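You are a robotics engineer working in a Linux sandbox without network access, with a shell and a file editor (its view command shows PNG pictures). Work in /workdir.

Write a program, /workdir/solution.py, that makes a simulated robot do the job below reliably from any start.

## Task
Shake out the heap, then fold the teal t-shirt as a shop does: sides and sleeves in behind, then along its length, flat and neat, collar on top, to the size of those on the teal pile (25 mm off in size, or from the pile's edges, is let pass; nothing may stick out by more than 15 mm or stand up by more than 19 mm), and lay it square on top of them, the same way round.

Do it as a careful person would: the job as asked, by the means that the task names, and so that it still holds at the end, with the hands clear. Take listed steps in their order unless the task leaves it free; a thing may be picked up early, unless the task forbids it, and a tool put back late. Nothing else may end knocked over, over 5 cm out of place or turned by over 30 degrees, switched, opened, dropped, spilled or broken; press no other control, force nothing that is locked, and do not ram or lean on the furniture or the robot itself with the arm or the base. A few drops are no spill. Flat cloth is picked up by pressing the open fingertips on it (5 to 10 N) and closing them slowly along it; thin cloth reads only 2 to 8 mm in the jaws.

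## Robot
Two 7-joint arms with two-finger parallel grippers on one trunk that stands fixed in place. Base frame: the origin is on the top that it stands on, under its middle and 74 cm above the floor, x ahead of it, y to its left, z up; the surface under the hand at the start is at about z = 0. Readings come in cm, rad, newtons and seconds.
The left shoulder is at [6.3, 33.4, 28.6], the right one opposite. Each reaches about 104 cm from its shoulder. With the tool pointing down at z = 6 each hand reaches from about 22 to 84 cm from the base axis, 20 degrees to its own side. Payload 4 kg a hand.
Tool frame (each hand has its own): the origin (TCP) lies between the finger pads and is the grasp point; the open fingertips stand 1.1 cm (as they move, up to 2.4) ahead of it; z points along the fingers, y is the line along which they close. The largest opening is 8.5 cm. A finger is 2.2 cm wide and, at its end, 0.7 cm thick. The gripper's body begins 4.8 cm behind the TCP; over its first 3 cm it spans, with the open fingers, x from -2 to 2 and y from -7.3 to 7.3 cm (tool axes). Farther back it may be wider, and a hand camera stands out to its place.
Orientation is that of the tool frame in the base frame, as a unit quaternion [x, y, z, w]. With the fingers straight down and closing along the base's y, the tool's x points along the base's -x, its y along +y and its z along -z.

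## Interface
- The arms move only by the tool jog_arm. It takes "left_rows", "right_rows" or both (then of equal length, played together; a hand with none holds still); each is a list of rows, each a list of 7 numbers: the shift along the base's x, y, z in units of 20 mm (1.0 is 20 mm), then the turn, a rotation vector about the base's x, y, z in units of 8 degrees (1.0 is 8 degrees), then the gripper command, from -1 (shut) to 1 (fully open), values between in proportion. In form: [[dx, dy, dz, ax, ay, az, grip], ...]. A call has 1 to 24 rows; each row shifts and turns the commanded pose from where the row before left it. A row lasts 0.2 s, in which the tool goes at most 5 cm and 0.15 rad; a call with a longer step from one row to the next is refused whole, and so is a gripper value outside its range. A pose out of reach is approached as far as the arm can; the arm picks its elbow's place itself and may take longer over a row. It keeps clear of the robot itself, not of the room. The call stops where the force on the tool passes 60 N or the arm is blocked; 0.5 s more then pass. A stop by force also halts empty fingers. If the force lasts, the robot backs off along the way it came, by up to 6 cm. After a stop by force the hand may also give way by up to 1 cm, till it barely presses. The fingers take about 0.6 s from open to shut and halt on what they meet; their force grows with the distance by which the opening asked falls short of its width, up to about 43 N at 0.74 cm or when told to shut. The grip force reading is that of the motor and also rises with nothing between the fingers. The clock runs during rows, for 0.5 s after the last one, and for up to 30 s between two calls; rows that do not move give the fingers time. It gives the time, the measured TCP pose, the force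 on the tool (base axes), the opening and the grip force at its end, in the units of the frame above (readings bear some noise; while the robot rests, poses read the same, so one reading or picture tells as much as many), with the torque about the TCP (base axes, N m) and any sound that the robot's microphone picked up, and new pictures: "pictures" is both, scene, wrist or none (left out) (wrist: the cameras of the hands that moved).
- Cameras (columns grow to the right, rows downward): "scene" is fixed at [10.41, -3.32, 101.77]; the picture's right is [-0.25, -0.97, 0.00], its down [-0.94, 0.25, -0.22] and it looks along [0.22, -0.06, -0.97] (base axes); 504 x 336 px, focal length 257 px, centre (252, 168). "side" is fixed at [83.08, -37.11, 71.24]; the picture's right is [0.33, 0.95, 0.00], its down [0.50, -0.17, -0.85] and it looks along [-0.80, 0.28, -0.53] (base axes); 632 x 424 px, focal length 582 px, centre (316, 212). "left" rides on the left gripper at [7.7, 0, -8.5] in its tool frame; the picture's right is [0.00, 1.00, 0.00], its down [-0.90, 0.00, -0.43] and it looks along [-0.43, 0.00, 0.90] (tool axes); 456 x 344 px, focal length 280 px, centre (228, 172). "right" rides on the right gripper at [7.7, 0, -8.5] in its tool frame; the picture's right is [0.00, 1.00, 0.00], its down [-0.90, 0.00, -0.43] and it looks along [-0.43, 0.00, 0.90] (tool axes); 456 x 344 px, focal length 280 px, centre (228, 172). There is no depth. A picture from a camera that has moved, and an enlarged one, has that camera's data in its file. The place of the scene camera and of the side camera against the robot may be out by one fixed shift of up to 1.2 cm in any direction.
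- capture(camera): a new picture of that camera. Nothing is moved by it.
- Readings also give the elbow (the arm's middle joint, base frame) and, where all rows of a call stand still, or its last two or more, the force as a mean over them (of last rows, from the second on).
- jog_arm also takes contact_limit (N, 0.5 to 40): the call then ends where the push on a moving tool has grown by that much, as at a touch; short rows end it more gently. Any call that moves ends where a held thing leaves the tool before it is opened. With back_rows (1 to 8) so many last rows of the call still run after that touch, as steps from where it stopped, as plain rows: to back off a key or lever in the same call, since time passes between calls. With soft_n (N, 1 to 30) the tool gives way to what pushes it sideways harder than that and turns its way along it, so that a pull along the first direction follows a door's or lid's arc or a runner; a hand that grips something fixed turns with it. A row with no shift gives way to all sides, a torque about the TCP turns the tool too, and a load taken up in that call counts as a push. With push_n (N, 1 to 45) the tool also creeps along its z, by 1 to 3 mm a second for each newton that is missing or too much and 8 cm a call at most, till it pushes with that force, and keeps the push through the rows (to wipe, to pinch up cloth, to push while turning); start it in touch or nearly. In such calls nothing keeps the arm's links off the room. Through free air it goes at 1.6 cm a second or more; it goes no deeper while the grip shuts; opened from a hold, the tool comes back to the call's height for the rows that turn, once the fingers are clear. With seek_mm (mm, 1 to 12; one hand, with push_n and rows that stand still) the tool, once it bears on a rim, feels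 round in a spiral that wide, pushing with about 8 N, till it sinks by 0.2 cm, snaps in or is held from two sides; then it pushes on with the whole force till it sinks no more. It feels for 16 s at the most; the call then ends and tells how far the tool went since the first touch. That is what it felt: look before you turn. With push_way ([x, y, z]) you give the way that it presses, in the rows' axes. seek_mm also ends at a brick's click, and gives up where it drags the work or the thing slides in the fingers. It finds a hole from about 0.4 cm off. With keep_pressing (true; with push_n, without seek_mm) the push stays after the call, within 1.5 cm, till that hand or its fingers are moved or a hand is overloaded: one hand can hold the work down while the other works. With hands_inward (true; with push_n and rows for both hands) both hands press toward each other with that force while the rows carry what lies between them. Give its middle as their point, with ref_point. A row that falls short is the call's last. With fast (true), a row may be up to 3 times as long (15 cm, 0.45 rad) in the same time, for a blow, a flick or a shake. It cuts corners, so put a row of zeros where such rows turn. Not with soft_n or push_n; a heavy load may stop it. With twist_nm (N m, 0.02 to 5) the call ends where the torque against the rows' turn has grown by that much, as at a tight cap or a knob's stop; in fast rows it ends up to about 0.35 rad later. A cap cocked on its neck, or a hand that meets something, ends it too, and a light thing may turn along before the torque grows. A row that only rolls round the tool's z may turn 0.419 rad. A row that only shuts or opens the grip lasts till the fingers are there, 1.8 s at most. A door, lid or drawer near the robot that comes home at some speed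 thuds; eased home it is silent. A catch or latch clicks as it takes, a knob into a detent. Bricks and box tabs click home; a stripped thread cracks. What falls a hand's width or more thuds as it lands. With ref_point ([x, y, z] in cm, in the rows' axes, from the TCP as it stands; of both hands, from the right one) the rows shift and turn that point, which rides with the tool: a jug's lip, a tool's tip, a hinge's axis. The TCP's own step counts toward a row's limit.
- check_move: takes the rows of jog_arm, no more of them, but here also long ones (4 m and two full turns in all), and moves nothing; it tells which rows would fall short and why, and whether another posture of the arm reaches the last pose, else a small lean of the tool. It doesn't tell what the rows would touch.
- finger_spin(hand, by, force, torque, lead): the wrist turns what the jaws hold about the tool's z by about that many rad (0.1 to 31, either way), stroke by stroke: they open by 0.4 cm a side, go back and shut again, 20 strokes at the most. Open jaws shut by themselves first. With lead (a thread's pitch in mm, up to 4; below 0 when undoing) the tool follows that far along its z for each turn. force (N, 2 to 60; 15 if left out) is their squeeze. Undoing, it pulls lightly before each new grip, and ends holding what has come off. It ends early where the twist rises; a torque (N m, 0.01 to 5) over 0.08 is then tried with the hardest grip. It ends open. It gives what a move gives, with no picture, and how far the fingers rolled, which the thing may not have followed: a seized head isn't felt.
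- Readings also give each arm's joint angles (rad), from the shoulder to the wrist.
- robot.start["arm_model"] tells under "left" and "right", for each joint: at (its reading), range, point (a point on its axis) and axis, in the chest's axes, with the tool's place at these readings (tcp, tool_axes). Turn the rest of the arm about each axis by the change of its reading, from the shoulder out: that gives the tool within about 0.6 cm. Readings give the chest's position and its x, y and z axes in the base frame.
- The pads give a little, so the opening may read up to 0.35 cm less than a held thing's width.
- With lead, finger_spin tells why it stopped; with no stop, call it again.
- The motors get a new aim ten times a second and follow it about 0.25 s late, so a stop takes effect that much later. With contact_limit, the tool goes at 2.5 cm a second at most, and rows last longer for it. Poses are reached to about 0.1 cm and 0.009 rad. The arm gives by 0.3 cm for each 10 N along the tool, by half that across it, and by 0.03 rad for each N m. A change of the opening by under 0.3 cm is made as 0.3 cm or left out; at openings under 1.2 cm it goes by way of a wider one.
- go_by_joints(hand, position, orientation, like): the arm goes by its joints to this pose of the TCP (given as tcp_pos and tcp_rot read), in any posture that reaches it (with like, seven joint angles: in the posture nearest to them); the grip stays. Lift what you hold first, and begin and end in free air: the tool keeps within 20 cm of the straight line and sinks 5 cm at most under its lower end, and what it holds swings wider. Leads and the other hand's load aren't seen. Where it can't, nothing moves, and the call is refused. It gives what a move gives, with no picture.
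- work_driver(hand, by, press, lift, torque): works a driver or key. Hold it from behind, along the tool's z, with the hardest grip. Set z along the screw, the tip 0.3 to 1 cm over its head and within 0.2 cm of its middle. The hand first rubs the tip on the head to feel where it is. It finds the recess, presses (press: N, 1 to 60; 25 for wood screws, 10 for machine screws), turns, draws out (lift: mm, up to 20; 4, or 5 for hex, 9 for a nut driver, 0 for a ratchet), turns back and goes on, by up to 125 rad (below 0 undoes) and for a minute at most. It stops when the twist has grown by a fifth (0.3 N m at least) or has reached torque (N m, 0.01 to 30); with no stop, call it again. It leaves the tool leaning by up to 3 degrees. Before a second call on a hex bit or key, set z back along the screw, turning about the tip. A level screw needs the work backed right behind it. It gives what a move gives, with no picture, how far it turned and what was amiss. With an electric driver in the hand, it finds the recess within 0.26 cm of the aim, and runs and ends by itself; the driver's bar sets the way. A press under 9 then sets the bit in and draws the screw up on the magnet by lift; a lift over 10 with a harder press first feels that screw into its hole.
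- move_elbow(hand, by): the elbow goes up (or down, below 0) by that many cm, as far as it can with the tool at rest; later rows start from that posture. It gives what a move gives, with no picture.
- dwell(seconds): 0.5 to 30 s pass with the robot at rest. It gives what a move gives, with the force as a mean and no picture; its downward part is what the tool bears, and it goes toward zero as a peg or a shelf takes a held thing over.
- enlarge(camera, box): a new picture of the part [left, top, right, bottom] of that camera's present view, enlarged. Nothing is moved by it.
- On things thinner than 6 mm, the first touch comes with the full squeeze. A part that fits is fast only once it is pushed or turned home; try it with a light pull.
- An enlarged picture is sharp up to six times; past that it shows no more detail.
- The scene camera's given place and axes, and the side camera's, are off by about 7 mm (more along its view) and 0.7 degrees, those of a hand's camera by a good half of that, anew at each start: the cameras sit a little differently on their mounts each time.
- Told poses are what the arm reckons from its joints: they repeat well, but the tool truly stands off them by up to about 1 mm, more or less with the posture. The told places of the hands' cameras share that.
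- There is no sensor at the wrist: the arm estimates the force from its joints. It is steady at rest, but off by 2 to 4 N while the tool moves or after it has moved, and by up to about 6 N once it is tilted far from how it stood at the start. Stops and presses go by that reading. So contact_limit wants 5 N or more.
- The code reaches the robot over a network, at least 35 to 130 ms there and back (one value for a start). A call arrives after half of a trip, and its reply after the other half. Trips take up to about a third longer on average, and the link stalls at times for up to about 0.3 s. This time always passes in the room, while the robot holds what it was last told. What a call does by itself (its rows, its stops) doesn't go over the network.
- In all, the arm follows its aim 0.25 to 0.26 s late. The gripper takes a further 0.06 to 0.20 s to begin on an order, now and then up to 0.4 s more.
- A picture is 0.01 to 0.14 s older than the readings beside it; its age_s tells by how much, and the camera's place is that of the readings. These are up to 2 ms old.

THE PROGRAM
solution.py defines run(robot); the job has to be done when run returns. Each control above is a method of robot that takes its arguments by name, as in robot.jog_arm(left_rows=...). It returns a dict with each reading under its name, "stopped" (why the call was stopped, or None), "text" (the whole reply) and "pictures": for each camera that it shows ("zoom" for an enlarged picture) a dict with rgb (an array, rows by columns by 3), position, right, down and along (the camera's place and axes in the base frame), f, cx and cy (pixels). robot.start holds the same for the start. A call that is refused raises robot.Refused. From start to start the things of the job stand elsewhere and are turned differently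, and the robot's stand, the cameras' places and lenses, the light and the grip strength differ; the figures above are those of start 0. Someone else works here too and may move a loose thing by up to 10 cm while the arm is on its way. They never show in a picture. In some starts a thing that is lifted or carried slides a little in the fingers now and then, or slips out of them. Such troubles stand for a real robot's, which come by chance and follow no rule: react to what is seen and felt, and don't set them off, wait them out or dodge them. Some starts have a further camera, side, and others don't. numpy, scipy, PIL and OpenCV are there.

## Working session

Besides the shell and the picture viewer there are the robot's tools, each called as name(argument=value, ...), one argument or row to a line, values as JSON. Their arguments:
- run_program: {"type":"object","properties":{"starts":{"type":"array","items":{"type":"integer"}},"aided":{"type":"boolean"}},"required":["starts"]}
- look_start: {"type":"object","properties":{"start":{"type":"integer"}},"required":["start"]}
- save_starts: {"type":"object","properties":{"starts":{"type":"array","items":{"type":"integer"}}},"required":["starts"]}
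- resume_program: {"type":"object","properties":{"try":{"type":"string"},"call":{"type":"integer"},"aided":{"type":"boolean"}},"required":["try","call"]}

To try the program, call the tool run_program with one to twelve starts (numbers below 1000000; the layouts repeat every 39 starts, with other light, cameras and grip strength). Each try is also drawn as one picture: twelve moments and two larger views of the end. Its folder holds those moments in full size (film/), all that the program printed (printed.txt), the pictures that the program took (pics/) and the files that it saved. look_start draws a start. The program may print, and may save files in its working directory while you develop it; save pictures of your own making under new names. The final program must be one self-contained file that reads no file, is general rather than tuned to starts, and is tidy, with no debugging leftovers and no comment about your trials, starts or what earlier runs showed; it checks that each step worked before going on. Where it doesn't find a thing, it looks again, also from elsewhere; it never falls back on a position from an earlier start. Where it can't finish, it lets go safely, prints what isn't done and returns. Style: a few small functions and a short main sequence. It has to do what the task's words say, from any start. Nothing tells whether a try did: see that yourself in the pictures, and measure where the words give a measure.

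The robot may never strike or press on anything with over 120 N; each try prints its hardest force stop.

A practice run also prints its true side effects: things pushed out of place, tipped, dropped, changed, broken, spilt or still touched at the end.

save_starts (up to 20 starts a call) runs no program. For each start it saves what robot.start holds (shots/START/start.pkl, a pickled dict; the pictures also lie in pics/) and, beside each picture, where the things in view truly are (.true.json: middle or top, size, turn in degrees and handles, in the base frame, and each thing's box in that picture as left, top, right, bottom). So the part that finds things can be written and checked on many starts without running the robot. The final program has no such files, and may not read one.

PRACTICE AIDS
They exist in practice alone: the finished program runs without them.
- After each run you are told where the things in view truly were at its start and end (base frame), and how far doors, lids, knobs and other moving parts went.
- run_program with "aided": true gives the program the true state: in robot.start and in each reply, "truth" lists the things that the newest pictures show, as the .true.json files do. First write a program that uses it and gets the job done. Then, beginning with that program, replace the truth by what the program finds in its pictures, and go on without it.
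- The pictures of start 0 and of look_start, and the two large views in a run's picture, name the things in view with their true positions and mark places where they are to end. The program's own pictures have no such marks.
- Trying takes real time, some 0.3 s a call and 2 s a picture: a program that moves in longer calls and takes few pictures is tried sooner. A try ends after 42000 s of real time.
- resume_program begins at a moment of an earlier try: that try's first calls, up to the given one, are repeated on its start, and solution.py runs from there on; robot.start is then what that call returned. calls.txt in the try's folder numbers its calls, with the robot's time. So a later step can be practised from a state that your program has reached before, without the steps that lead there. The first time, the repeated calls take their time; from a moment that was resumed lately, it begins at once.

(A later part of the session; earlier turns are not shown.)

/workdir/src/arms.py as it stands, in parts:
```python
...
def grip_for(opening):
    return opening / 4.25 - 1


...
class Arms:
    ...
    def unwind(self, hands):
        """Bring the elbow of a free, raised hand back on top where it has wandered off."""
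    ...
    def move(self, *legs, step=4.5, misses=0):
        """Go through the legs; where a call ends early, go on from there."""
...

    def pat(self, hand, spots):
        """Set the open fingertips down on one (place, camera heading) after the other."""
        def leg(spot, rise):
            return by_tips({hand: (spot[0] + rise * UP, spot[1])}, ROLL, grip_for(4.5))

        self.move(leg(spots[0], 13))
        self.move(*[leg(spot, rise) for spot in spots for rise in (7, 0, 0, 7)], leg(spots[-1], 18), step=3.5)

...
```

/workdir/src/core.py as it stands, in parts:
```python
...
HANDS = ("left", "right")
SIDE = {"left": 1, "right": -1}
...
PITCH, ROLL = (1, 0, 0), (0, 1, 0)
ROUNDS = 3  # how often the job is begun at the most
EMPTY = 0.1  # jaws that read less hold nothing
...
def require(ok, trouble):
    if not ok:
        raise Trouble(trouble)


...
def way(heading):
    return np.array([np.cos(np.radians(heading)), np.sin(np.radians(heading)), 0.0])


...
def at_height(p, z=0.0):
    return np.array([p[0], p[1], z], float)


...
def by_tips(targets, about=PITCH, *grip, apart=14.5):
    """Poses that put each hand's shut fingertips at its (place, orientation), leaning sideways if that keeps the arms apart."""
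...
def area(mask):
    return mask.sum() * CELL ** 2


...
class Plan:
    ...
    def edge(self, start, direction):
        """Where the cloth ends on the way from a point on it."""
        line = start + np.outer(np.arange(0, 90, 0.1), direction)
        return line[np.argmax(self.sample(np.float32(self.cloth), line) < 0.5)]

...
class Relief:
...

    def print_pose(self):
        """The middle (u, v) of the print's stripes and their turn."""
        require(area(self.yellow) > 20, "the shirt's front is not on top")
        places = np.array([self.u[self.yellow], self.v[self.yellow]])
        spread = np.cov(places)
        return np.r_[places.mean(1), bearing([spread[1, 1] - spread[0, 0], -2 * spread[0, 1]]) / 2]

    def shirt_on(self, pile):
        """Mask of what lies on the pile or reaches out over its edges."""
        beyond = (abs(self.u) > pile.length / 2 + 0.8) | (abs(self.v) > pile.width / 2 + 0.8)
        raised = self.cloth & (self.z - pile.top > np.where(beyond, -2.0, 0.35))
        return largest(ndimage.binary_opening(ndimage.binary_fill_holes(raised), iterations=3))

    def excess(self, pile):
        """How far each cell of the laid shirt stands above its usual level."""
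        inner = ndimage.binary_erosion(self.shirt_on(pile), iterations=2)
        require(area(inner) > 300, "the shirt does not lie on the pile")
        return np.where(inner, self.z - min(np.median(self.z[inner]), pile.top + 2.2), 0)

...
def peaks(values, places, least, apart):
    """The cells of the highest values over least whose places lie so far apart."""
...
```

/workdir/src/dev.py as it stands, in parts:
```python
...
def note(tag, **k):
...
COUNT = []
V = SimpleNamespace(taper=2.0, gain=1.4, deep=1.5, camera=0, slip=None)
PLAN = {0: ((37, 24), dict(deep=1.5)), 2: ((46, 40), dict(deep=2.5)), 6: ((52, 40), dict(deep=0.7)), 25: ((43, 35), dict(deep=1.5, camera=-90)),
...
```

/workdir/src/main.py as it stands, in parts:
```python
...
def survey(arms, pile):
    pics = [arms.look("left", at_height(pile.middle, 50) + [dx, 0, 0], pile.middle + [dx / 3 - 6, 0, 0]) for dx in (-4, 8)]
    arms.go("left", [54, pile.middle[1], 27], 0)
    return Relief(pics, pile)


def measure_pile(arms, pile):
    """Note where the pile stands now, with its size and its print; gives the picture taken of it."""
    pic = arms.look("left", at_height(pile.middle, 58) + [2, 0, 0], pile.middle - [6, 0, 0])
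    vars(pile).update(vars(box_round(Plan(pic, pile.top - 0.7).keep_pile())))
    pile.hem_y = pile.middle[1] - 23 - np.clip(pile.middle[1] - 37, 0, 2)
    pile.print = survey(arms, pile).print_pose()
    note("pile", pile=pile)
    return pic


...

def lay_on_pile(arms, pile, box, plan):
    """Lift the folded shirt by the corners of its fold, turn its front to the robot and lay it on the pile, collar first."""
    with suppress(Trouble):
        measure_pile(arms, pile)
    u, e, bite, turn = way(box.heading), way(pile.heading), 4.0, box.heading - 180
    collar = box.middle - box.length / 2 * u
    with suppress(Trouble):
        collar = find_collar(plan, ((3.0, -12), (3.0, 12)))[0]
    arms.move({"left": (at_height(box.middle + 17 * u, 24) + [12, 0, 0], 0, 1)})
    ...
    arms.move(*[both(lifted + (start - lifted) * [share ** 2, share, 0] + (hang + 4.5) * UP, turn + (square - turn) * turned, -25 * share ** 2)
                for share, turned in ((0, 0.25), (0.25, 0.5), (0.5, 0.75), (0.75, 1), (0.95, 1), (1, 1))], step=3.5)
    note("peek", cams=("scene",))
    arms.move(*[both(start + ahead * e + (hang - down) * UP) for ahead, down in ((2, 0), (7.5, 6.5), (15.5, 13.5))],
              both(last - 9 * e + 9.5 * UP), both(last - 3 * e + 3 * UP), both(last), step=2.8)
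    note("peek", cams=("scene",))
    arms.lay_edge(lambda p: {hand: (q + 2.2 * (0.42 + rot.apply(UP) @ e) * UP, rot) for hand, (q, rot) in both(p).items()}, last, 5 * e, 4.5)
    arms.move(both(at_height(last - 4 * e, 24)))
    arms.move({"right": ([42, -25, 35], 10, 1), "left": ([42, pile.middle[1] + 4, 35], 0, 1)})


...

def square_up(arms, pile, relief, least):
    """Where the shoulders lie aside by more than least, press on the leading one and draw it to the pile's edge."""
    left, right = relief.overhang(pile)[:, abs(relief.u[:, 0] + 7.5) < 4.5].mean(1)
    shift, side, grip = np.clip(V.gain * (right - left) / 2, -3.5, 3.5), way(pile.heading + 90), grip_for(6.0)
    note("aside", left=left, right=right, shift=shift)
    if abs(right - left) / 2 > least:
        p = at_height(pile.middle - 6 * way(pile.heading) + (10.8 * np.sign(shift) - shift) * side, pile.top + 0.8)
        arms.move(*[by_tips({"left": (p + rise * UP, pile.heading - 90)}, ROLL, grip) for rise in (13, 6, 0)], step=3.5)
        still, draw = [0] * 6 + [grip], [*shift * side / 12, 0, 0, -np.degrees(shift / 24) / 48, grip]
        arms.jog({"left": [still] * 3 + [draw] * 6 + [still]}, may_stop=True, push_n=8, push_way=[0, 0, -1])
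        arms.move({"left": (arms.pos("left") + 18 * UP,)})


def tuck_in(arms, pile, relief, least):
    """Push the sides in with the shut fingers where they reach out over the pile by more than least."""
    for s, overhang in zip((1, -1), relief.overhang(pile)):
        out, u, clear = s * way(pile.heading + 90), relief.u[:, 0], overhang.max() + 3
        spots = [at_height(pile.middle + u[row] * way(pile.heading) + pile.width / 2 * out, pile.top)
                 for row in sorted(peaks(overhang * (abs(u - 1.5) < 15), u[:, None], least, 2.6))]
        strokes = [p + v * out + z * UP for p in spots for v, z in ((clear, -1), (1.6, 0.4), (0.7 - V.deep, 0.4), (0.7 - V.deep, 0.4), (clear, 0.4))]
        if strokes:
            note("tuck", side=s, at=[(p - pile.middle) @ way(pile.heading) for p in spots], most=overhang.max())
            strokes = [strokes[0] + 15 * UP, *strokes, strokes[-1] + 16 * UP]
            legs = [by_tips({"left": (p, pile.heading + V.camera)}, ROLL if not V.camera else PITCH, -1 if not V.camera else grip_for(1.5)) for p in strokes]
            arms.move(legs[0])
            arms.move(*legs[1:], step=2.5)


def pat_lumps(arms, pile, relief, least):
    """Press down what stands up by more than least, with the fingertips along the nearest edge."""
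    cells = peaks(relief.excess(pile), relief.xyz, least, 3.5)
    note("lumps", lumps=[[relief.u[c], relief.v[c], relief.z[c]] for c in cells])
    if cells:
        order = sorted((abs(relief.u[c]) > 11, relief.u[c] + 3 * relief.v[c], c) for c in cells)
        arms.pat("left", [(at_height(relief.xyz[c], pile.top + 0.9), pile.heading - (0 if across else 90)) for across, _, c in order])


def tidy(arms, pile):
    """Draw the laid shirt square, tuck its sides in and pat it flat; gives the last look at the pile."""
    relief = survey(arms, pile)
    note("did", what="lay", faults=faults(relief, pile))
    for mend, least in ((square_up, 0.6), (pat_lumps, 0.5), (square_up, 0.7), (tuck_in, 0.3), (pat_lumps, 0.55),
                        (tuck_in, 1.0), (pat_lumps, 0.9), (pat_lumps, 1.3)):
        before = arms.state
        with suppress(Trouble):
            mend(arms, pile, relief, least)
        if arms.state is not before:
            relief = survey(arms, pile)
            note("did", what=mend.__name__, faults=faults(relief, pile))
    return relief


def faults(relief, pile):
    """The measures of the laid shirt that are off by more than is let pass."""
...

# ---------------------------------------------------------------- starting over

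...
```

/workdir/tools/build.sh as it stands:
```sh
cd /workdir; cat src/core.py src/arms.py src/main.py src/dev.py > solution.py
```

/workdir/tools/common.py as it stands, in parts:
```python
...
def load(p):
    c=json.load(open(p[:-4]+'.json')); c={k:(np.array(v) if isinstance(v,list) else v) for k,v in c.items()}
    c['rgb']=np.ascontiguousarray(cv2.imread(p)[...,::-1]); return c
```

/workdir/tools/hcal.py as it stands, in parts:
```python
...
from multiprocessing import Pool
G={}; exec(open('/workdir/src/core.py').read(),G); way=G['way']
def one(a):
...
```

```bash
cd /workdir; for f in $(grep -l "## back" runs/*/log.txt) runs/024_start{245,249,254}/log.txt; do echo "== $f"; grep -E "^## (back|TROUBLE|diagonal|tip|flat|INJECT|packet|line)" $f | cut -c1-150; cat $(dirname $f)/printed.txt; done
```

```text
== runs/020_start101/log.txt
## tip first=[40.0, -4.3, 23.3] tip=[40.5, -3.7, 23.6] length=75.1
## diagonal neck=[42.8, -60.5, 0.0] heading=135.54 score=0.8 yellow=7.74 off=[-12.8, 5.1, 0.0]
## flat area=2844.99 yellow=0.0
## line side=[62.3, -12.9, 0.0] shoulder=[60.7, -63.5, 0.0] hem=[59.4, -6.5, 0.0] length=57.1 area=2844.99
## line side=[66.8, -14.0, 0.0] shoulder=[53.5, -67.3, 0.0] hem=[55.9, -7.4, 0.0] length=59.86 area=2984.49
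## packet box={middle=[39.8, -18.1, 0.0] heading=84.71 length=34.54 width=27.79}
## back p=[38.1, 10.5, 0.0] collar=[35.1, 13.2, 0.0]
## tip first=[44.0, -7.2, 23.0] tip=[46.0, -4.9, 23.5] length=75.3
## diagonal neck=[30.2, -53.0, 0.0] heading=119.06 score=0.83 yellow=6.48 off=[-6.6, 18.8, 0.0]
## tip first=[42.5, 6.0, 23.9] tip=[44.2, 4.3, 24.1] length=74.93
## diagonal neck=[25.3, -55.7, 0.0] heading=112.9 score=0.82 yellow=18.18 off=[-4.3, 16.9, 0.0]
## tip first=[41.4, 5.0, 23.9] tip=[43.7, 2.9, 24.2] length=74.84
## diagonal neck=[25.0, -55.7, 0.0] heading=112.09 score=0.78 yellow=0.0 off=[-3.5, 17.1, 0.0]
## tip first=[41.4, -5.2, 26.9] tip=[45.5, -1.0, 27.2] length=71.87
## diagonal neck=[9.0, -65.7, 0.0] heading=96.73 score=0.58 yellow=0.0 off=[-1.1, 5.5, 0.0]
## tip first=[47.0, 9.6, 24.8] tip=[46.8, 9.9, 24.6] length=74.4
## diagonal neck=[14.7, -66.5, 0.0] heading=99.2 score=0.73 yellow=0.0 off=[1.6, 5.3, 0.0]
## tip first=[45.0, 7.9, 23.9] tip=[46.7, 5.6, 24.4] length=74.59
## diagonal neck=[13.4, -67.4, 0.0] heading=100.26 score=0.69 yellow=0.0 off=[-0.9, 4.6, 0.0]
trouble: no sleeve lies open
trouble: no sleeve lies open
Not done: no sleeve lies open
== runs/020_start103/log.txt
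## tip first=[39.8, -4.1, 24.5] tip=[40.4, -3.6, 24.5] length=74.18
## diagonal neck=[40.2, -46.2, 0.0] heading=131.93 score=0.76 yellow=3.15 off=[-11.6, 6.8, 0.0]
## flat area=2774.7 yellow=0.0
## line side=[57.2, 2.3, 0.0] shoulder=[55.6, -49.2, 0.0] hem=[54.2, 8.8, 0.0] length=57.96 area=2774.7
## line side=[61.4, 1.7, 0.0] shoulder=[49.6, -52.2, 0.0] hem=[50.4, 8.2, 0.0] length=60.37 area=2909.52
## packet box={middle=[39.3, -8.4, 0.0] heading=79.78 length=34.3 width=27.61}
## back p=[33.7, 25.6, 0.0] collar=[27.9, 27.8, 0.0]
## tip first=[46.5, -9.3, 27.8] tip=[48.0, -7.4, 27.6] length=70.97
## diagonal neck=[28.7, -40.7, 0.0] heading=109.57 score=0.77 yellow=0.0 off=[3.2, 17.6, 0.0]
## tip first=[49.2, 11.3, 26.4] tip=[50.0, 10.1, 26.3] length=72.76
## diagonal neck=[29.8, -47.1, 0.0] heading=151.5 score=0.63 yellow=0.0 off=[-41.7, -6.8, 0.0]
## tip first=[49.6, 11.8, 24.8] tip=[52.4, 7.1, 25.0] length=74.31
## diagonal neck=[33.1, -47.1, 0.0] heading=162.34 score=0.61 yellow=0.0 off=[-47.2, -16.5, 0.0]
## tip first=[49.2, -11.5, 30.6] tip=[53.6, -4.2, 29.9] length=69.31
## diagonal neck=[20.0, -50.4, 0.0] heading=92.8 score=0.69 yellow=0.0 off=[14.5, 5.1, 0.0]
## tip first=[46.2, 8.9, 25.2] tip=[45.0, 10.7, 24.8] length=74.23
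## diagonal neck=[15.9, -33.7, 0.0] heading=103.32 score=0.55 yellow=0.0 off=[-2.2, 24.3, 0.0]
## tip first=[46.0, 8.9, 24.2] tip=[47.0, 7.7, 24.1] length=74.9
## diagonal neck=[21.1, -48.5, 0.0] heading=133.08 score=0.66 yellow=0.0 off=[-31.9, 3.9, 0.0]
trouble: no sleeve lies open
trouble: no sleeve lies open
Not done: no sleeve lies open
== runs/020_start108/log.txt
## tip first=[41.6, -5.5, 22.8] tip=[39.8, -7.2, 22.6] length=75.81
## diagonal neck=[40.6, -50.7, 0.0] heading=134.07 score=0.79 yellow=12.69 off=[-13.6, 5.9, 0.0]
## flat area=2802.69 yellow=0.0
## line side=[61.1, -3.2, 0.0] shoulder=[60.8, -54.0, 0.0] hem=[58.0, 3.4, 0.0] length=57.42 area=2802.69
## line side=[64.7, -2.0, 0.0] shoulder=[54.2, -56.0, 0.0] hem=[53.9, 4.6, 0.0] length=60.62 area=2941.47
## packet box={middle=[40.9, -8.6, 0.0] heading=84.81 length=35.74 width=28.38}
## back p=[36.5, 22.0, 0.0] collar=[31.9, 25.8, 0.0]
## tip first=[43.4, -7.0, 24.1] tip=[44.8, -5.6, 24.1] length=74.31
## diagonal neck=[27.5, -41.4, 0.0] heading=118.2 score=0.78 yellow=0.0 off=[-8.4, 20.4, 0.0]
## tip first=[45.1, 7.9, 24.2] tip=[46.1, 6.6, 24.4] length=74.46
## diagonal neck=[26.6, -53.5, 0.0] heading=150.12 score=0.64 yellow=0.0 off=[-43.7, -7.7, 0.0]
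## tip first=[44.6, 7.8, 23.4] tip=[46.3, 5.8, 23.8] length=75.3
## diagonal neck=[34.5, -54.0, 0.0] heading=163.39 score=0.65 yellow=0.0 off=[-46.6, -20.0, 0.0]
## tip first=[47.5, -10.3, 30.3] tip=[50.0, -6.5, 29.9] length=68.95
## tip first=[47.7, -10.4, 30.1] tip=[49.9, -7.1, 29.8] length=69.04
## tip first=[47.6, -10.3, 29.9] tip=[49.6, -7.4, 29.7] length=69.14
## tip first=[47.8, -10.4, 37.0] tip=[50.4, -6.5, 35.9] length=62.92
## diagonal neck=[51.1, -51.4, 0.0] heading=173.36 score=0.56 yellow=0.0 off=[-36.1, -27.8, 0.0]
## tip first=[45.9, 8.8, 24.1] tip=[46.1, 8.6, 24.0] length=74.86
## diagonal neck=[17.6, -56.6, 0.0] heading=92.71 score=0.78 yellow=0.0 off=[12.1, 3.3, 0.0]
## tip first=[45.3, 8.2, 23.3] tip=[46.2, 7.1, 23.3] length=75.51
## diagonal neck=[16.5, -56.8, 0.0] heading=93.35 score=0.77 yellow=0.0 off=[10.3, 3.2, 0.0]
trouble: no sleeve lies open
trouble: the lowest tip was not caught
trouble: no sleeve lies open
Not done: no sleeve lies open
== runs/020_start78/log.txt
## tip first=[37.2, -1.9, 24.1] tip=[40.5, 0.5, 24.2] length=74.9
## diagonal neck=[34.8, -57.3, 0.0] heading=133.75 score=0.78 yellow=6.84 off=[-16.0, 5.1, 0.0]
## flat area=2663.01 yellow=0.0
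## line side=[55.2, -5.0, 0.0] shoulder=[54.2, -57.3, 0.0] hem=[51.2, 1.4, 0.0] length=58.69 area=2663.01
## line side=[56.6, -7.1, 0.0] shoulder=[47.0, -62.2, 0.0] hem=[45.8, -1.4, 0.0] length=60.85 area=2659.68
## packet box={middle=[38.5, -15.7, 0.0] heading=84.74 length=36.55 width=28.65}
## back p=[23.4, 15.3, 0.0] collar=[21.6, 17.5, 0.0]
## tip first=[47.4, -10.0, 26.5] tip=[45.7, -12.8, 26.0] length=72.82
## diagonal neck=[21.9, -51.6, 0.0] heading=116.74 score=0.74 yellow=0.0 off=[-9.1, 16.4, 0.0]
## tip first=[45.5, 8.4, 25.5] tip=[45.1, 9.1, 25.3] length=73.73
## diagonal neck=[39.2, -53.3, 0.0] heading=180.35 score=0.64 yellow=0.99 off=[-48.2, -31.4, 0.0]
## tip first=[48.7, 10.8, 23.8] tip=[50.2, 8.5, 24.0] length=75.01
## diagonal neck=[38.1, -56.0, 0.0] heading=175.84 score=0.66 yellow=0.0 off=[-47.3, -29.1, 0.0]
## tip first=[44.3, -7.4, 28.8] tip=[43.4, -8.6, 28.5] length=70.02
## diagonal neck=[3.0, -34.0, 0.0] heading=90.09 score=0.59 yellow=0.0 off=[3.7, 30.8, 0.0]
## tip first=[48.2, 10.5, 24.5] tip=[50.1, 7.6, 24.6] length=74.51
## diagonal neck=[8.6, -60.2, 0.0] heading=101.04 score=0.72 yellow=0.0 off=[-3.6, 7.7, 0.0]
## tip first=[46.8, 9.4, 23.9] tip=[49.7, 5.5, 24.2] length=74.91
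## diagonal neck=[10.2, -62.6, 0.0] heading=105.31 score=0.68 yellow=0.0 off=[-7.1, 5.9, 0.0]
trouble: no sleeve lies open
trouble: no sleeve lies open
Not done: no sleeve lies open
== runs/020_start80/log.txt
## tip first=[37.6, -2.3, 23.0] tip=[41.4, 0.5, 23.3] length=75.76
## diagonal neck=[42.2, -44.3, 0.0] heading=135.03 score=0.75 yellow=10.44 off=[-13.0, 4.0, 0.0]
## flat area=2600.73 yellow=0.0
## line side=[56.3, 7.1, 0.0] shoulder=[55.9, -43.0, 0.0] hem=[53.2, 13.3, 0.0] length=56.41 area=2600.73
## line side=[60.5, 5.6, 0.0] shoulder=[49.4, -47.1, 0.0] hem=[49.8, 11.8, 0.0] length=58.86 area=2751.66
## packet box={middle=[36.7, -8.7, 0.0] heading=79.16 length=36.47 width=28.67}
## back p=[34.4, 34.6, 0.0] collar=[31.6, 31.8, 0.0]
## back p=[37.2, 33.0, 0.0] collar=[31.6, 31.8, 0.0]
## back p=[36.0, 29.0, 0.0] collar=[31.6, 31.8, 0.0]
## back p=[36.1, 27.2, 0.0] collar=[31.6, 31.8, 0.0]
## tip first=[45.6, -8.8, 26.1] tip=[48.4, -5.3, 25.9] length=72.7
## diagonal neck=[31.6, -34.6, 0.0] heading=117.07 score=0.8 yellow=33.66 off=[-3.0, 20.0, 0.0]
## tip first=[51.7, 13.6, 24.7] tip=[52.4, 12.5, 24.6] length=74.8
## diagonal neck=[25.9, -58.7, 0.0] heading=143.89 score=0.6 yellow=0.0 off=[-38.5, -15.9, 0.0]
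## tip first=[48.7, 11.0, 24.2] tip=[49.1, 10.7, 23.9] length=75.17
## diagonal neck=[36.5, -47.4, 0.0] heading=155.71 score=0.59 yellow=0.0 off=[-38.6, -13.8, 0.0]
trouble: the fingers do not get hold of the cloth
trouble: the fingers do not get hold of the cloth
trouble: the fingers do not get hold of the cloth
trouble: no sleeve lies open
Not done: no sleeve lies open
== runs/020_start84/log.txt
## tip first=[38.1, -2.7, 23.4] tip=[41.7, 0.1, 23.8] length=75.02
## diagonal neck=[40.5, -43.4, 0.0] heading=134.71 score=0.77 yellow=16.47 off=[-14.2, 5.6, 0.0]
## flat area=2811.96 yellow=0.0
## line side=[60.8, 3.2, 0.0] shoulder=[58.7, -47.5, 0.0] hem=[57.9, 9.4, 0.0] length=56.83 area=2811.96
## line side=[61.7, 7.1, 0.0] shoulder=[52.1, -47.5, 0.0] hem=[50.4, 12.7, 0.0] length=60.15 area=2903.04
## packet box={middle=[39.4, -9.6, 0.0] heading=82.57 length=33.93 width=26.99}
## back p=[42.6, 27.4, 0.0] collar=[36.9, 32.3, 0.0]
## tip first=[44.2, -7.3, 21.3] tip=[44.9, -6.2, 21.8] length=76.72
## diagonal neck=[29.0, -34.8, 0.0] heading=119.32 score=0.8 yellow=19.62 off=[-8.1, 20.0, 0.0]
## tip first=[41.8, 5.4, 24.9] tip=[43.1, 4.0, 25.1] length=73.96
## diagonal neck=[24.3, -37.9, 0.0] heading=114.26 score=0.82 yellow=0.0 off=[-6.8, 17.7, 0.0]
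## tip first=[47.6, 10.1, 36.6] tip=[47.1, 6.2, 32.0] length=67.0
## diagonal neck=[21.8, -38.1, 0.0] heading=111.67 score=0.83 yellow=0.0 off=[-6.2, 17.7, 0.0]
## tip first=[44.0, -7.3, 34.0] tip=[45.2, -5.8, 33.7] length=64.99
## diagonal neck=[5.9, -45.5, 0.0] heading=93.16 score=0.58 yellow=0.0 off=[-0.0, 7.6, 0.0]
## tip first=[48.3, 10.7, 25.8] tip=[49.0, 9.5, 26.0] length=73.12
## diagonal neck=[15.7, -46.9, 0.0] heading=94.47 score=0.81 yellow=0.0 off=[8.3, 6.6, 0.0]
## tip first=[46.8, 9.5, 25.0] tip=[48.2, 7.4, 25.3] length=73.65
## diagonal neck=[16.9, -47.5, 0.0] heading=95.49 score=0.77 yellow=0.0 off=[8.3, 6.3, 0.0]
## tip first=[42.5, -6.1, 37.0] tip=[48.5, 0.3, 35.0] length=64.37
## diagonal neck=[20.0, -39.1, 0.0] heading=112.26 score=0.77 yellow=0.0 off=[-8.7, 16.6, 0.0]
## tip first=[45.0, 8.0, 25.1] tip=[44.1, 8.9, 25.2] length=73.78
## diagonal neck=[18.3, -61.5, 0.0] heading=114.12 score=0.62 yellow=0.0 off=[-12.7, -5.9, 0.0]
## tip first=[41.6, 5.2, 24.3] tip=[42.9, 3.8, 24.7] length=74.3
## diagonal neck=[37.5, -45.7, 0.0] heading=165.72 score=0.64 yellow=0.0 off=[-45.2, -21.0, 0.0]
trouble: no sleeve lies open
trouble: no sleeve lies open
trouble: no sleeve lies open
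Not done: no sleeve lies open
== runs/020_start85/log.txt
## tip first=[38.9, -3.4, 23.1] tip=[38.7, -3.4, 23.3] length=75.63
## diagonal neck=[41.8, -49.4, 0.0] heading=134.28 score=0.83 yellow=6.21 off=[-12.6, 5.8, 0.0]
## flat area=2793.96 yellow=0.0
## line side=[57.2, -0.4, 0.0] shoulder=[55.1, -52.0, 0.0] hem=[54.3, 6.1, 0.0] length=58.1 area=2793.96
## line side=[60.2, -1.9, 0.0] shoulder=[48.0, -55.8, 0.0] hem=[49.5, 4.3, 0.0] length=60.1 area=2870.01
## packet box={middle=[39.4, -8.4, 0.0] heading=80.54 length=35.66 width=27.52}
## back p=[32.9, 22.1, 0.0] collar=[30.1, 22.8, 0.0]
## back p=[33.5, 19.7, 0.0] collar=[30.1, 22.8, 0.0]
## tip first=[43.0, -6.7, 23.1] tip=[44.6, -4.7, 23.8] length=74.87
## diagonal neck=[31.5, -41.2, 0.0] heading=117.29 score=0.82 yellow=0.0 off=[-3.3, 19.9, 0.0]
## tip first=[42.6, 6.0, 23.9] tip=[45.7, 3.0, 23.8] length=75.27
## diagonal neck=[23.8, -45.8, 0.0] heading=108.89 score=0.81 yellow=0.0 off=[-0.8, 16.0, 0.0]
## tip first=[39.7, 3.7, 23.9] tip=[43.9, 0.2, 24.0] length=75.29
## diagonal neck=[23.6, -45.7, 0.0] heading=108.18 score=0.79 yellow=0.0 off=[-0.2, 16.2, 0.0]
## tip first=[47.2, -9.8, 29.7] tip=[50.7, -4.5, 29.6] length=69.5
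## diagonal neck=[11.6, -52.6, 0.0] heading=100.18 score=0.74 yellow=0.0 off=[-2.5, 8.3, 0.0]
## tip first=[43.8, 6.9, 27.0] tip=[44.3, 6.6, 26.6] length=72.28
## diagonal neck=[15.6, -54.9, 0.0] heading=102.7 score=0.83 yellow=0.0 off=[-1.6, 6.5, 0.0]
## tip first=[44.0, 7.1, 25.7] tip=[45.5, 5.4, 25.6] length=73.32
## diagonal neck=[14.0, -54.8, 0.0] heading=101.08 score=0.82 yellow=0.0 off=[-1.2, 6.3, 0.0]
trouble: the fingers do not get hold of the cloth
trouble: no sleeve lies open
trouble: no sleeve lies open
Not done: no sleeve lies open
== runs/020_start86/log.txt
## tip first=[43.9, -7.3, 34.7] tip=[50.7, 0.6, 33.0] length=66.17
## diagonal neck=[41.4, -40.8, 0.0] heading=130.91 score=0.69 yellow=37.89 off=[-9.2, 10.8, 0.0]
## flat area=2541.87 yellow=0.0
## line side=[56.6, 3.3, 0.0] shoulder=[55.0, -47.4, 0.0] hem=[53.7, 9.4, 0.0] length=56.87 area=2541.87
## line side=[62.6, 5.9, 0.0] shoulder=[52.9, -48.7, 0.0] hem=[51.2, 11.8, 0.0] length=60.44 area=2938.41
## packet box={middle=[37.3, -10.0, 0.0] heading=78.69 length=35.36 width=26.3}
## back p=[38.0, 27.1, 0.0] collar=[34.2, 29.6, 0.0]
## tip first=[40.5, -4.4, 20.9] tip=[44.9, -0.4, 21.9] length=76.94
## diagonal neck=[32.3, -34.6, 0.0] heading=119.78 score=0.81 yellow=30.87 off=[-5.5, 20.7, 0.0]
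## tip first=[41.3, 5.0, 24.4] tip=[39.1, 7.2, 24.1] length=75.0
## diagonal neck=[26.3, -38.2, 0.0] heading=113.3 score=0.78 yellow=0.0 off=[-3.6, 18.2, 0.0]
## tip first=[43.3, 6.7, 25.1] tip=[38.6, 12.0, 24.5] length=74.73
## diagonal neck=[21.7, -38.5, 0.0] heading=108.47 score=0.69 yellow=0.0 off=[-2.4, 18.1, 0.0]
## tip first=[40.4, -4.3, 22.3] tip=[42.1, -2.6, 22.8] length=76.1
## diagonal neck=[22.1, -51.9, 0.0] heading=103.82 score=0.63 yellow=0.0 off=[3.5, 4.2, 0.0]
## tip first=[44.2, 7.2, 22.8] tip=[43.3, 8.1, 22.7] length=76.18
## diagonal neck=[56.0, -42.6, 0.0] heading=171.61 score=0.65 yellow=0.0 off=[-30.3, -23.4, 0.0]
## tip first=[43.7, 7.0, 21.7] tip=[44.7, 5.8, 22.1] length=76.89
## diagonal neck=[57.2, -42.2, 0.0] heading=171.82 score=0.61 yellow=0.0 off=[-29.1, -23.0, 0.0]
trouble: no sleeve lies open
trouble: no sleeve lies open
Not done: no sleeve lies open
== runs/020_start90/log.txt
## tip first=[43.6, -7.0, 23.4] tip=[42.0, -8.9, 23.2] length=75.47
## diagonal neck=[37.5, -48.6, 0.0] heading=136.12 score=0.83 yellow=7.11 off=[-16.5, 6.2, 0.0]
## flat area=974.16 yellow=0.0
## line side=[48.8, 3.5, 0.0] shoulder=[52.6, -14.3, 0.0] hem=[43.3, 14.3, 0.0] length=30.09 area=974.16
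## back p=[27.6, 20.8, 0.0] collar=[24.5, 23.5, 0.0]
## back p=[35.6, 27.5, 0.0] collar=[24.5, 23.5, 0.0]
## back p=[26.6, 26.5, 0.0] collar=[24.5, 23.5, 0.0]
trouble: the shirt does not lie flat
trouble: the cloth slipped from the fingers
trouble: the cloth slipped from the fingers
trouble: the fingers do not get hold of the cloth
trouble: the shirt is not in sight
trouble: the shirt is not in sight
Not done: the shirt is not in sight
== runs/020_start91/log.txt
## tip first=[46.4, -9.4, 27.1] tip=[42.3, -15.1, 26.8] length=72.06
## diagonal neck=[42.0, -56.4, 0.0] heading=136.65 score=0.82 yellow=25.74 off=[-15.0, 6.3, 0.0]
## flat area=2826.63 yellow=0.0
## line side=[60.8, -10.4, 0.0] shoulder=[60.7, -61.4, 0.0] hem=[57.7, -4.7, 0.0] length=56.74 area=2826.63
## line side=[64.1, -8.7, 0.0] shoulder=[53.1, -62.7, 0.0] hem=[53.5, -2.6, 0.0] length=60.12 area=2925.09
## packet box={middle=[40.2, -17.1, 0.0] heading=85.6 length=37.92 width=29.18}
## back p=[34.7, 13.7, 0.0] collar=[34.6, 13.8, 0.0]
## back p=[34.7, 13.7, 0.0] collar=[34.6, 13.8, 0.0]
## back p=[34.7, 13.7, 0.0] collar=[34.6, 13.8, 0.0]
## back p=[34.7, 13.7, 0.0] collar=[34.6, 13.8, 0.0]
## back p=[34.7, 13.7, 0.0] collar=[34.6, 13.8, 0.0]
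trouble: the fingers do not get hold of the cloth
trouble: the fingers do not get hold of the cloth
trouble: the fingers do not get hold of the cloth
trouble: the fingers do not get hold of the cloth
trouble: the fingers do not get hold of the cloth
Not done: the fingers do not get hold of the cloth
== runs/020_start97/log.txt
## tip first=[39.7, -4.0, 25.8] tip=[40.2, -3.8, 25.0] length=73.74
## diagonal neck=[37.7, -41.6, 0.0] heading=133.92 score=0.77 yellow=10.17 off=[-13.3, 7.3, 0.0]
## flat area=2689.02 yellow=0.0
## line side=[59.9, 9.1, 0.0] shoulder=[55.4, -41.8, 0.0] hem=[57.3, 15.7, 0.0] length=57.46 area=2689.02
## line side=[60.2, 6.0, 0.0] shoulder=[49.3, -47.6, 0.0] hem=[49.1, 12.1, 0.0] length=59.71 area=2713.86
## packet box={middle=[37.8, -9.1, 0.0] heading=80.79 length=34.5 width=27.58}
## back p=[28.6, 29.9, 0.0] collar=[25.8, 32.2, 0.0]
## back p=[29.5, 30.8, 0.0] collar=[25.8, 32.2, 0.0]
## back p=[29.7, 32.3, 0.0] collar=[25.8, 32.2, 0.0]
## tip first=[50.0, -12.1, 22.9] tip=[49.7, -10.8, 24.0] length=74.78
## diagonal neck=[28.9, -32.7, 0.0] heading=117.38 score=0.68 yellow=4.23 off=[-2.9, 21.7, 0.0]
## tip first=[41.7, 5.3, 26.3] tip=[37.4, 9.7, 25.8] length=73.54
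## tip first=[43.2, 6.6, 26.3] tip=[37.0, 13.2, 26.0] length=73.57
## tip first=[43.3, 6.6, 26.2] tip=[37.2, 13.1, 25.9] length=73.62
## tip first=[40.1, -4.2, 32.8] tip=[50.4, 5.1, 30.5] length=69.52
## tip first=[39.9, -4.0, 32.8] tip=[50.3, 5.2, 30.5] length=69.55
## tip first=[40.1, -4.1, 32.7] tip=[50.5, 5.1, 30.5] length=69.54
trouble: the fingers do not get hold of the cloth
trouble: the fingers do not get hold of the cloth
trouble: the lowest tip was not caught
trouble: the lowest tip was not caught
Not done: the lowest tip was not caught
== runs/020_start99/log.txt
## tip first=[39.5, -3.6, 25.0] tip=[39.3, -3.8, 24.8] length=74.11
## diagonal neck=[38.6, -61.4, 0.0] heading=134.37 score=0.78 yellow=11.34 off=[-13.8, 5.3, 0.0]
## flat area=2701.98 yellow=0.0
## line side=[55.4, -12.8, 0.0] shoulder=[53.6, -64.0, 0.0] hem=[52.5, -6.2, 0.0] length=57.76 area=2701.98
## line side=[57.2, -13.0, 0.0] shoulder=[46.4, -66.5, 0.0] hem=[46.5, -7.1, 0.0] length=59.38 area=2753.64
## packet box={middle=[38.4, -18.7, 0.0] heading=83.88 length=36.1 width=28.22}
## back p=[23.6, 14.2, 0.0] collar=[23.3, 14.0, 0.0]
## tip first=[45.8, -8.9, 22.2] tip=[50.6, -2.6, 23.4] length=75.52
## diagonal neck=[26.7, -51.6, 0.0] heading=120.2 score=0.78 yellow=0.0 off=[-9.4, 20.4, 0.0]
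## tip first=[39.7, 3.6, 24.6] tip=[43.3, 0.6, 24.9] length=74.47
## diagonal neck=[23.7, -54.8, 0.0] heading=115.91 score=0.77 yellow=0.0 off=[-7.4, 18.0, 0.0]
## tip first=[40.1, 4.0, 25.1] tip=[43.3, 1.1, 25.3] length=73.95
## diagonal neck=[20.4, -56.9, 0.0] heading=115.4 score=0.73 yellow=0.0 off=[-10.1, 15.9, 0.0]
## tip first=[41.3, -5.1, 29.9] tip=[47.5, 0.8, 29.2] length=70.1
## diagonal neck=[4.1, -63.4, 0.0] heading=86.23 score=0.79 yellow=0.0 off=[8.0, 4.4, 0.0]
## tip first=[43.9, 7.2, 26.1] tip=[43.1, 8.2, 26.0] length=72.96
## diagonal neck=[14.6, -65.8, 0.0] heading=96.56 score=0.74 yellow=0.0 off=[6.7, 5.7, 0.0]
## tip first=[42.6, 6.2, 25.4] tip=[41.2, 7.7, 25.4] length=73.59
## diagonal neck=[13.5, -66.6, 0.0] heading=96.39 score=0.75 yellow=0.0 off=[5.7, 5.0, 0.0]
trouble: no sleeve lies open
trouble: no sleeve lies open
Not done: no sleeve lies open
== runs/024_start245/log.txt
## tip first=[45.3, -8.2, 31.1] tip=[52.7, 1.0, 29.8] length=69.88
## diagonal neck=[44.7, -58.4, 0.0] heading=135.51 score=0.71 yellow=28.08 off=[-11.0, 5.0, 0.0]
## INJECT (1, 'right')
## TROUBLE amiss=the cloth slipped from the fingers
## tip first=[43.1, -6.5, 26.6] tip=[48.4, -0.6, 26.8] length=72.16
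## diagonal neck=[52.1, -54.1, 0.0] heading=161.41 score=0.68 yellow=0.0 off=[-27.5, -10.4, 0.0]
## tip first=[46.6, 9.1, 22.4] tip=[45.2, 11.0, 22.1] length=76.9
## diagonal neck=[53.8, -53.7, 0.0] heading=163.43 score=0.68 yellow=0.0 off=[-27.2, -11.8, 0.0]
## TROUBLE amiss=no sleeve lies open
## tip first=[49.4, -11.6, 33.6] tip=[54.5, -3.1, 31.9] length=67.72
## diagonal neck=[36.9, -61.5, 0.0] heading=127.2 score=0.77 yellow=7.74 off=[-9.5, 5.7, 0.0]
## flat area=2775.51 yellow=0.0
## line side=[58.1, -9.7, 0.0] shoulder=[59.8, -60.6, 0.0] hem=[54.7, -3.1, 0.0] length=57.75 area=2775.51
## line side=[64.1, -10.1, 0.0] shoulder=[52.4, -64.3, 0.0] hem=[53.3, -3.8, 0.0] length=60.5 area=2942.91
## packet box={middle=[39.8, -16.0, 0.0] heading=84.81 length=35.06 width=27.11}
trouble: the cloth slipped from the fingers 112.1
trouble: no sleeve lies open 259.1
The shirt lies folded on the pile.
== runs/024_start249/log.txt
## tip first=[39.4, -3.5, 23.6] tip=[41.0, -2.1, 23.9] length=74.71
## diagonal neck=[42.4, -47.8, 0.0] heading=135.04 score=0.76 yellow=6.12 off=[-12.7, 3.8, 0.0]
## flat area=2689.74 yellow=0.0
## line side=[56.6, -0.6, 0.0] shoulder=[52.8, -51.6, 0.0] hem=[53.9, 5.5, 0.0] length=57.12 area=2689.74
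## INJECT (2, 'right')
## TROUBLE amiss=the cloth slipped from the fingers
## tip first=[51.3, -13.1, 25.0] tip=[53.7, -8.0, 25.8] length=73.33
## diagonal neck=[50.7, -49.6, 0.0] heading=161.35 score=0.53 yellow=1.35 off=[-28.9, -17.7, 0.0]
## tip first=[41.1, 4.8, 22.5] tip=[37.8, 7.9, 21.8] length=77.52
## diagonal neck=[50.5, -48.6, 0.0] heading=157.42 score=0.56 yellow=0.0 off=[-26.1, -13.0, 0.0]
## TROUBLE amiss=no sleeve lies open
## tip first=[48.1, -10.8, 29.6] tip=[53.9, -1.8, 29.1] length=70.21
## diagonal neck=[36.7, -54.7, 0.0] heading=123.16 score=0.76 yellow=0.0 off=[-5.1, 1.9, 0.0]
## flat area=2743.2 yellow=52.83
## line side=[59.0, -0.2, 0.0] shoulder=[46.9, -52.7, 0.0] hem=[48.3, 5.5, 0.0] length=58.17 area=2743.2
## packet box={middle=[36.6, -7.9, 0.0] heading=79.05 length=36.6 width=26.95}
trouble: the cloth slipped from the fingers 163.8
trouble: no sleeve lies open 302.7
The shirt lies folded on the pile.
== runs/024_start254/log.txt
## tip first=[41.7, -5.4, 23.2] tip=[39.4, -7.7, 23.0] length=75.64
## diagonal neck=[41.2, -56.2, 0.0] heading=135.27 score=0.79 yellow=45.0 off=[-14.2, 4.4, 0.0]
## flat area=2745.0 yellow=0.0
## line side=[58.4, -8.0, 0.0] shoulder=[56.1, -58.5, 0.0] hem=[55.5, -1.4, 0.0] length=57.13 area=2745.0
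## INJECT (2, 'left')
## TROUBLE amiss=the cloth slipped from the fingers
## tip first=[48.1, -10.4, 31.7] tip=[48.7, -9.4, 31.8] length=66.86
## diagonal neck=[30.8, -62.1, 0.0] heading=123.22 score=0.7 yellow=0.0 off=[-10.9, 3.6, 0.0]
## flat area=2675.79 yellow=0.0
## line side=[54.5, -4.6, 0.0] shoulder=[56.2, -55.3, 0.0] hem=[51.1, 1.9, 0.0] length=57.46 area=2675.79
## line side=[59.0, -6.8, 0.0] shoulder=[49.3, -60.3, 0.0] hem=[47.9, -0.5, 0.0] length=59.81 area=2765.7
## packet box={middle=[38.4, -12.6, 0.0] heading=83.46 length=36.03 width=26.9}
trouble: the cloth slipped from the fingers 170.7
The shirt lies folded on the pile.
```

```bash
cd /workdir; mkdir -p old/src24; cp src/{core,arms,main,dev}.py old/src24/; python - <<'E'
import re
s=open('src/main.py').read()
a=s.index('def square_up'); b=s.index('# ---------------------------------------------------------------- starting over')
new='''def tuck_in(arms, pile, relief, least):
    """Push the sides in between the shut hands where one reaches out over the pile by more than least."""
    overhang, u = relief.overhang(pile).clip(0), relief.u[:, 0]
    rows = sorted(peaks(overhang.max(0) * (abs(u - 1.5) < 15), u[:, None], least, 2.6))
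    clear, inner = overhang.max(1) + 3, 0.7 - (V.gain * ndimage.maximum_filter1d(overhang, 7)).clip(0, V.deep)

    def both(row, out, rise):
        middle = at_height(pile.middle + u[row] * way(pile.heading), pile.top + rise)
        return by_tips({hand: (middle + SIDE[hand] * v * way(pile.heading + 90), pile.heading)
                        for hand, v in zip(HANDS, np.full(2, pile.width / 2) + out)}, ROLL, -1)

    if rows:
        note("tuck", at=[u[row] for row in rows], most=overhang.max(1))
        arms.move(both(rows[0], clear, 14))
        arms.unwind(HANDS)
        stroke = ((clear, -1.2), (1.7, -1.2), (1.5, 0.4), (1.5, 0.4), (inner, 0.4), (inner, 0.4), (clear, 0.4))
        arms.move(*[both(row, *place) for row in rows for place in stroke], both(rows[-1], clear, 16), step=2.5)
        stand_back(arms, pile)


def pat_lumps(arms, pile, relief, least, opening):
    """Press down what stands up by more than least, with the fingertips along the nearest edge."""
    cells = peaks(relief.excess(pile), relief.xyz, least, 3.5)
    note("lumps", lumps=[[relief.u[c], relief.v[c], relief.z[c]] for c in cells])
    if cells:
        order = sorted((abs(relief.u[c]) > max(11, abs(relief.v[c]) + 3), relief.u[c] + 3 * relief.v[c], c) for c in cells)
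        arms.pat("left", [(at_height(1.025 * relief.xyz[c] - 0.025 * pile.middle, pile.top + 0.9), pile.heading - (0 if across else 90))
                          for across, _, c in order], opening)


def tidy(arms, pile):
    """Tuck the laid shirt's sides in and pat it flat, by turns; gives the last look at the pile."""
    relief = survey(arms, pile)
    note("did", what="lay", faults=faults(relief, pile))
    for mend, *how in ((tuck_in, 0.4), (pat_lumps, 0.5, 4.5), (tuck_in, 0.7), (pat_lumps, 0.6, V.second), (tuck_in, 1.3),
                       (pat_lumps, 0.8, V.third), (pat_lumps, 1.1, 4.5), (pat_lumps, 1.3, 1.5)):
        before = arms.state
        with suppress(Trouble):
            mend(arms, pile, relief, *how)
        if arms.state is not before:
            relief = survey(arms, pile)
            note("did", what=mend.__name__, how=how, faults=faults(relief, pile))
    return relief


def faults(relief, pile):
    """The measures of the laid shirt that are off by more than is let pass."""
    shirt, shift = relief.shirt_on(pile), relief.print_place() - pile.print
    left, right = relief.overhang(pile)[:, abs(relief.u[:, 0] - 1.5) < pile.length / 2 - 5]
    end = np.where(shirt, relief.u, 0)[:, abs(relief.v[0]) < pile.width / 2 - 4].max(0) - pile.length / 2
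    bulge = max((edge - np.polyval(np.polyfit(range(len(edge)), edge, 1), range(len(edge)))).max() for edge in (left, right, end))
    measures = {"collar": (shift + 0.7, 2.5), "fold": (end.max() - 0.9, 2.5), "length": (end.max() - shift - 2.2, 2.5),
                "left side": (left.max(), 2.5), "right side": (right.max(), 2.5), "width": ((left + right).max() - 0.3, 2.5),
                "outline": (bulge, 1.5), "height": (relief.excess(pile).max(), 1.9)}
    note("measures", **{k.replace(" ", "_"): v[0] for k, v in measures.items()})
    return [f"the {name} is off by {abs(off):.1f} cm" for name, (off, most) in measures.items() if abs(off) > most]


'''
s=s[:a]+new+s[b:]
s=s.replace('''    arms.move({"right": ([42, -25, 35], 10, 1), "left": ([42, pile.middle[1] + 4, 35], 0, 1)})
''','''    stand_back(arms, pile)
''')
s=s.replace('''def lay_on_pile(''','''def stand_back(arms, pile):
    arms.move({"right": ([42, -25, 35], 10, 1), "left": ([42, pile.middle[1] + 4, 35], 0, 1)})


def lay_on_pile(''')
s=s.replace('.print_pose()','.print_place()')
open('src/main.py','w').write(s)
s=open('src/core.py').read()
a=s.index('    def print_pose'); b=s.index('    def shirt_on')
s=s[:a]+'''    def print_place(self):
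        """The u of the print's stripes."""
        require(area(self.yellow) > 20, "the shirt's front is not on top")
        return self.u[self.yellow].mean()

'''+s[b:]
s=s.replace('ndimage.binary_erosion(self.shirt_on(pile), iterations=2)','ndimage.binary_erosion(self.shirt_on(pile), np.ones((11, 5)))')
s=s.replace('ROUNDS = 3','ROUNDS = 4')
open('src/core.py','w').write(s)
s=open('src/arms.py').read()
s=s.replace('def pat(self, hand, spots):','def pat(self, hand, spots, opening):').replace('ROLL, grip_for(4.5))','ROLL, grip_for(opening))')
open('src/arms.py','w').write(s)
E
cat > /tmp/h.py <<'E'
import pickle,numpy as np
from scipy import ndimage
G={}; exec(open('/workdir/src/core.py').read(),G)
R=pickle.load(open('/workdir/old/surveys024.pkl','rb'))
rels=[(G['Relief'](r[7],r[8]),r) for r in R]
for st in [(5,5),(7,5),(9,5),(11,5),(13,5),(9,3),(11,3),(11,1)]:
    d=[];e=[]
    for rel,r in rels:
        inner=ndimage.binary_erosion(rel.shirt_on(r[8]),np.ones(st)); z=rel.z[inner]; d.append(z.max()-r[2]); e.append(z.max()-min(np.median(z),r[8].top+2.2)-(r[2]-5.9))
    print(st,np.round([np.mean(d),np.std(d),np.min(d),np.max(d)],2),np.round([np.mean(e),np.std(e),np.min(e),np.max(e)],2),np.sort(np.round(e,1))[-5:])
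E
python /tmp/h.py
```

```text
(5, 5) [-0.14  0.39 -0.8   1.2 ] [-0.19  0.35 -0.87  1.05] [0.6 0.6 0.8 0.8 1. ]
(7, 5) [-0.14  0.39 -0.8   1.2 ] [-0.2   0.36 -0.87  1.05] [0.6 0.6 0.8 0.8 1. ]
(9, 5) [-0.15  0.39 -0.8   1.2 ] [-0.21  0.36 -0.9   1.05] [0.5 0.6 0.8 0.8 1. ]
(11, 5) [-0.16  0.38 -0.8   1.2 ] [-0.22  0.34 -0.9   1.05] [0.4 0.4 0.8 0.8 1. ]
(13, 5) [-0.19  0.35 -0.9   1.  ] [-0.25  0.31 -1.    0.85] [0.2 0.4 0.4 0.8 0.9]
(9, 3) [-0.14  0.39 -0.8   1.2 ] [-0.2   0.35 -0.87  1.05] [0.5 0.6 0.8 0.8 1. ]
(11, 3) [-0.16  0.38 -0.8   1.2 ] [-0.22  0.34 -0.9   1.05] [0.4 0.4 0.8 0.8 1. ]
(11, 1) [-0.15  0.38 -0.8   1.2 ] [-0.21  0.34 -0.87  1.05] [0.4 0.4 0.8 0.8 1. ]
```

```bash
cd /workdir; cat > /tmp/h.py <<'E'
import pickle,numpy as np
from scipy import ndimage
G={}; exec(open('/workdir/src/core.py').read(),G)
R=pickle.load(open('/workdir/old/surveys024.pkl','rb'))
rels=[(G['Relief'](r[7],r[8]),r) for r in R]
for st,m in [((5,5),0),((5,5),0.5),((5,5),1),((5,5),1.5),((5,3),1),((5,1),1)]:
    d=[];e=[]
    for rel,r in rels:
        inner=ndimage.binary_erosion(rel.shirt_on(r[8]),np.ones(st))&(rel.u<r[8].length/2-m); z=rel.z[inner]; d.append(z.max()-r[2]); e.append(z.max()-min(np.median(z),r[8].top+2.2)-(r[2]-5.9))
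    print(st,m,np.round([np.mean(d),np.std(d),np.min(d),np.max(d)],2),np.round([np.mean(e),np.std(e),np.min(e),np.max(e)],2),np.sort(np.round(e,1))[-5:])
E
python /tmp/h.py
```

```text
(5, 5) 0 [-0.19  0.32 -0.8   1.  ] [-0.25  0.27 -0.87  0.85] [0.2 0.2 0.2 0.4 0.9]
(5, 5) 0.5 [-0.21  0.28 -0.8   0.3 ] [-0.27  0.24 -0.87  0.37] [0.1 0.1 0.1 0.2 0.4]
(5, 5) 1 [-0.21  0.28 -0.8   0.3 ] [-0.27  0.24 -0.87  0.37] [0.1 0.1 0.1 0.2 0.4]
(5, 5) 1.5 [-0.21  0.28 -0.8   0.3 ] [-0.26  0.23 -0.87  0.37] [0.1 0.1 0.1 0.2 0.4]
(5, 3) 1 [-0.21  0.28 -0.8   0.3 ] [-0.27  0.24 -0.87  0.37] [0.1 0.1 0.1 0.2 0.4]
(5, 1) 1 [-0.21  0.28 -0.8   0.3 ] [-0.27  0.23 -0.87  0.37] [0.1 0.1 0.1 0.2 0.4]
```

```bash
cd /workdir; python - <<'E'
s=open('src/core.py').read()
s=s.replace('ndimage.binary_erosion(self.shirt_on(pile), np.ones((11, 5)))','ndimage.binary_erosion(self.shirt_on(pile), iterations=2) & (self.u < pile.length / 2 - 0.8)')
open('src/core.py','w').write(s)
s=open('src/main.py').read()
s=s.replace('"height": (relief.excess(pile).max(), 1.9)','"height": (relief.excess(pile).max() + 0.3, 1.9)')
open('src/main.py','w').write(s)
s=open('src/dev.py').read()
s=s[:s.index('V = SimpleNamespace')]+'''V = SimpleNamespace(taper=2.7, gain=0.9, deep=1.5, second=4.5, third=1.5, slip=None)
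PLAN = {0: ((37, 24), dict())}
'''
open('src/dev.py','w').write(s)
E
sh tools/build.sh; (python tools/fake.py $(seq 0 19) > /tmp/f1.txt 2>&1 &  python tools/fake.py $(seq 20 38) > /tmp/f2.txt 2>&1; wait); cat /tmp/f1.txt /tmp/f2.txt | grep -E "start|tidy|Error|line" | cut -c1-200
```

```text
  File "/workdir/tools/fake.py", line 116, in <module>
    open('log.txt','w'); G={}; exec(src,G); r=R(sid); patch(G,r); G['run'](r); print('start',sid,'time',round(r.t),r.stage)
  File "<string>", line 1042, in run
  File "<string>", line 979, in do_job
  File "<string>", line 906, in tidy
  File "<string>", line 884, in tuck_in
  File "<string>", line 877, in both
ValueError: operands could not be broadcast together with shapes (2,) (2,160) 
  File "/workdir/tools/fake.py", line 116, in <module>
    open('log.txt','w'); G={}; exec(src,G); r=R(sid); patch(G,r); G['run'](r); print('start',sid,'time',round(r.t),r.stage)
  File "<string>", line 1042, in run
  File "<string>", line 979, in do_job
  File "<string>", line 906, in tidy
  File "<string>", line 884, in tuck_in
  File "<string>", line 877, in both
ValueError: operands could not be broadcast together with shapes (2,) (2,160) 
```

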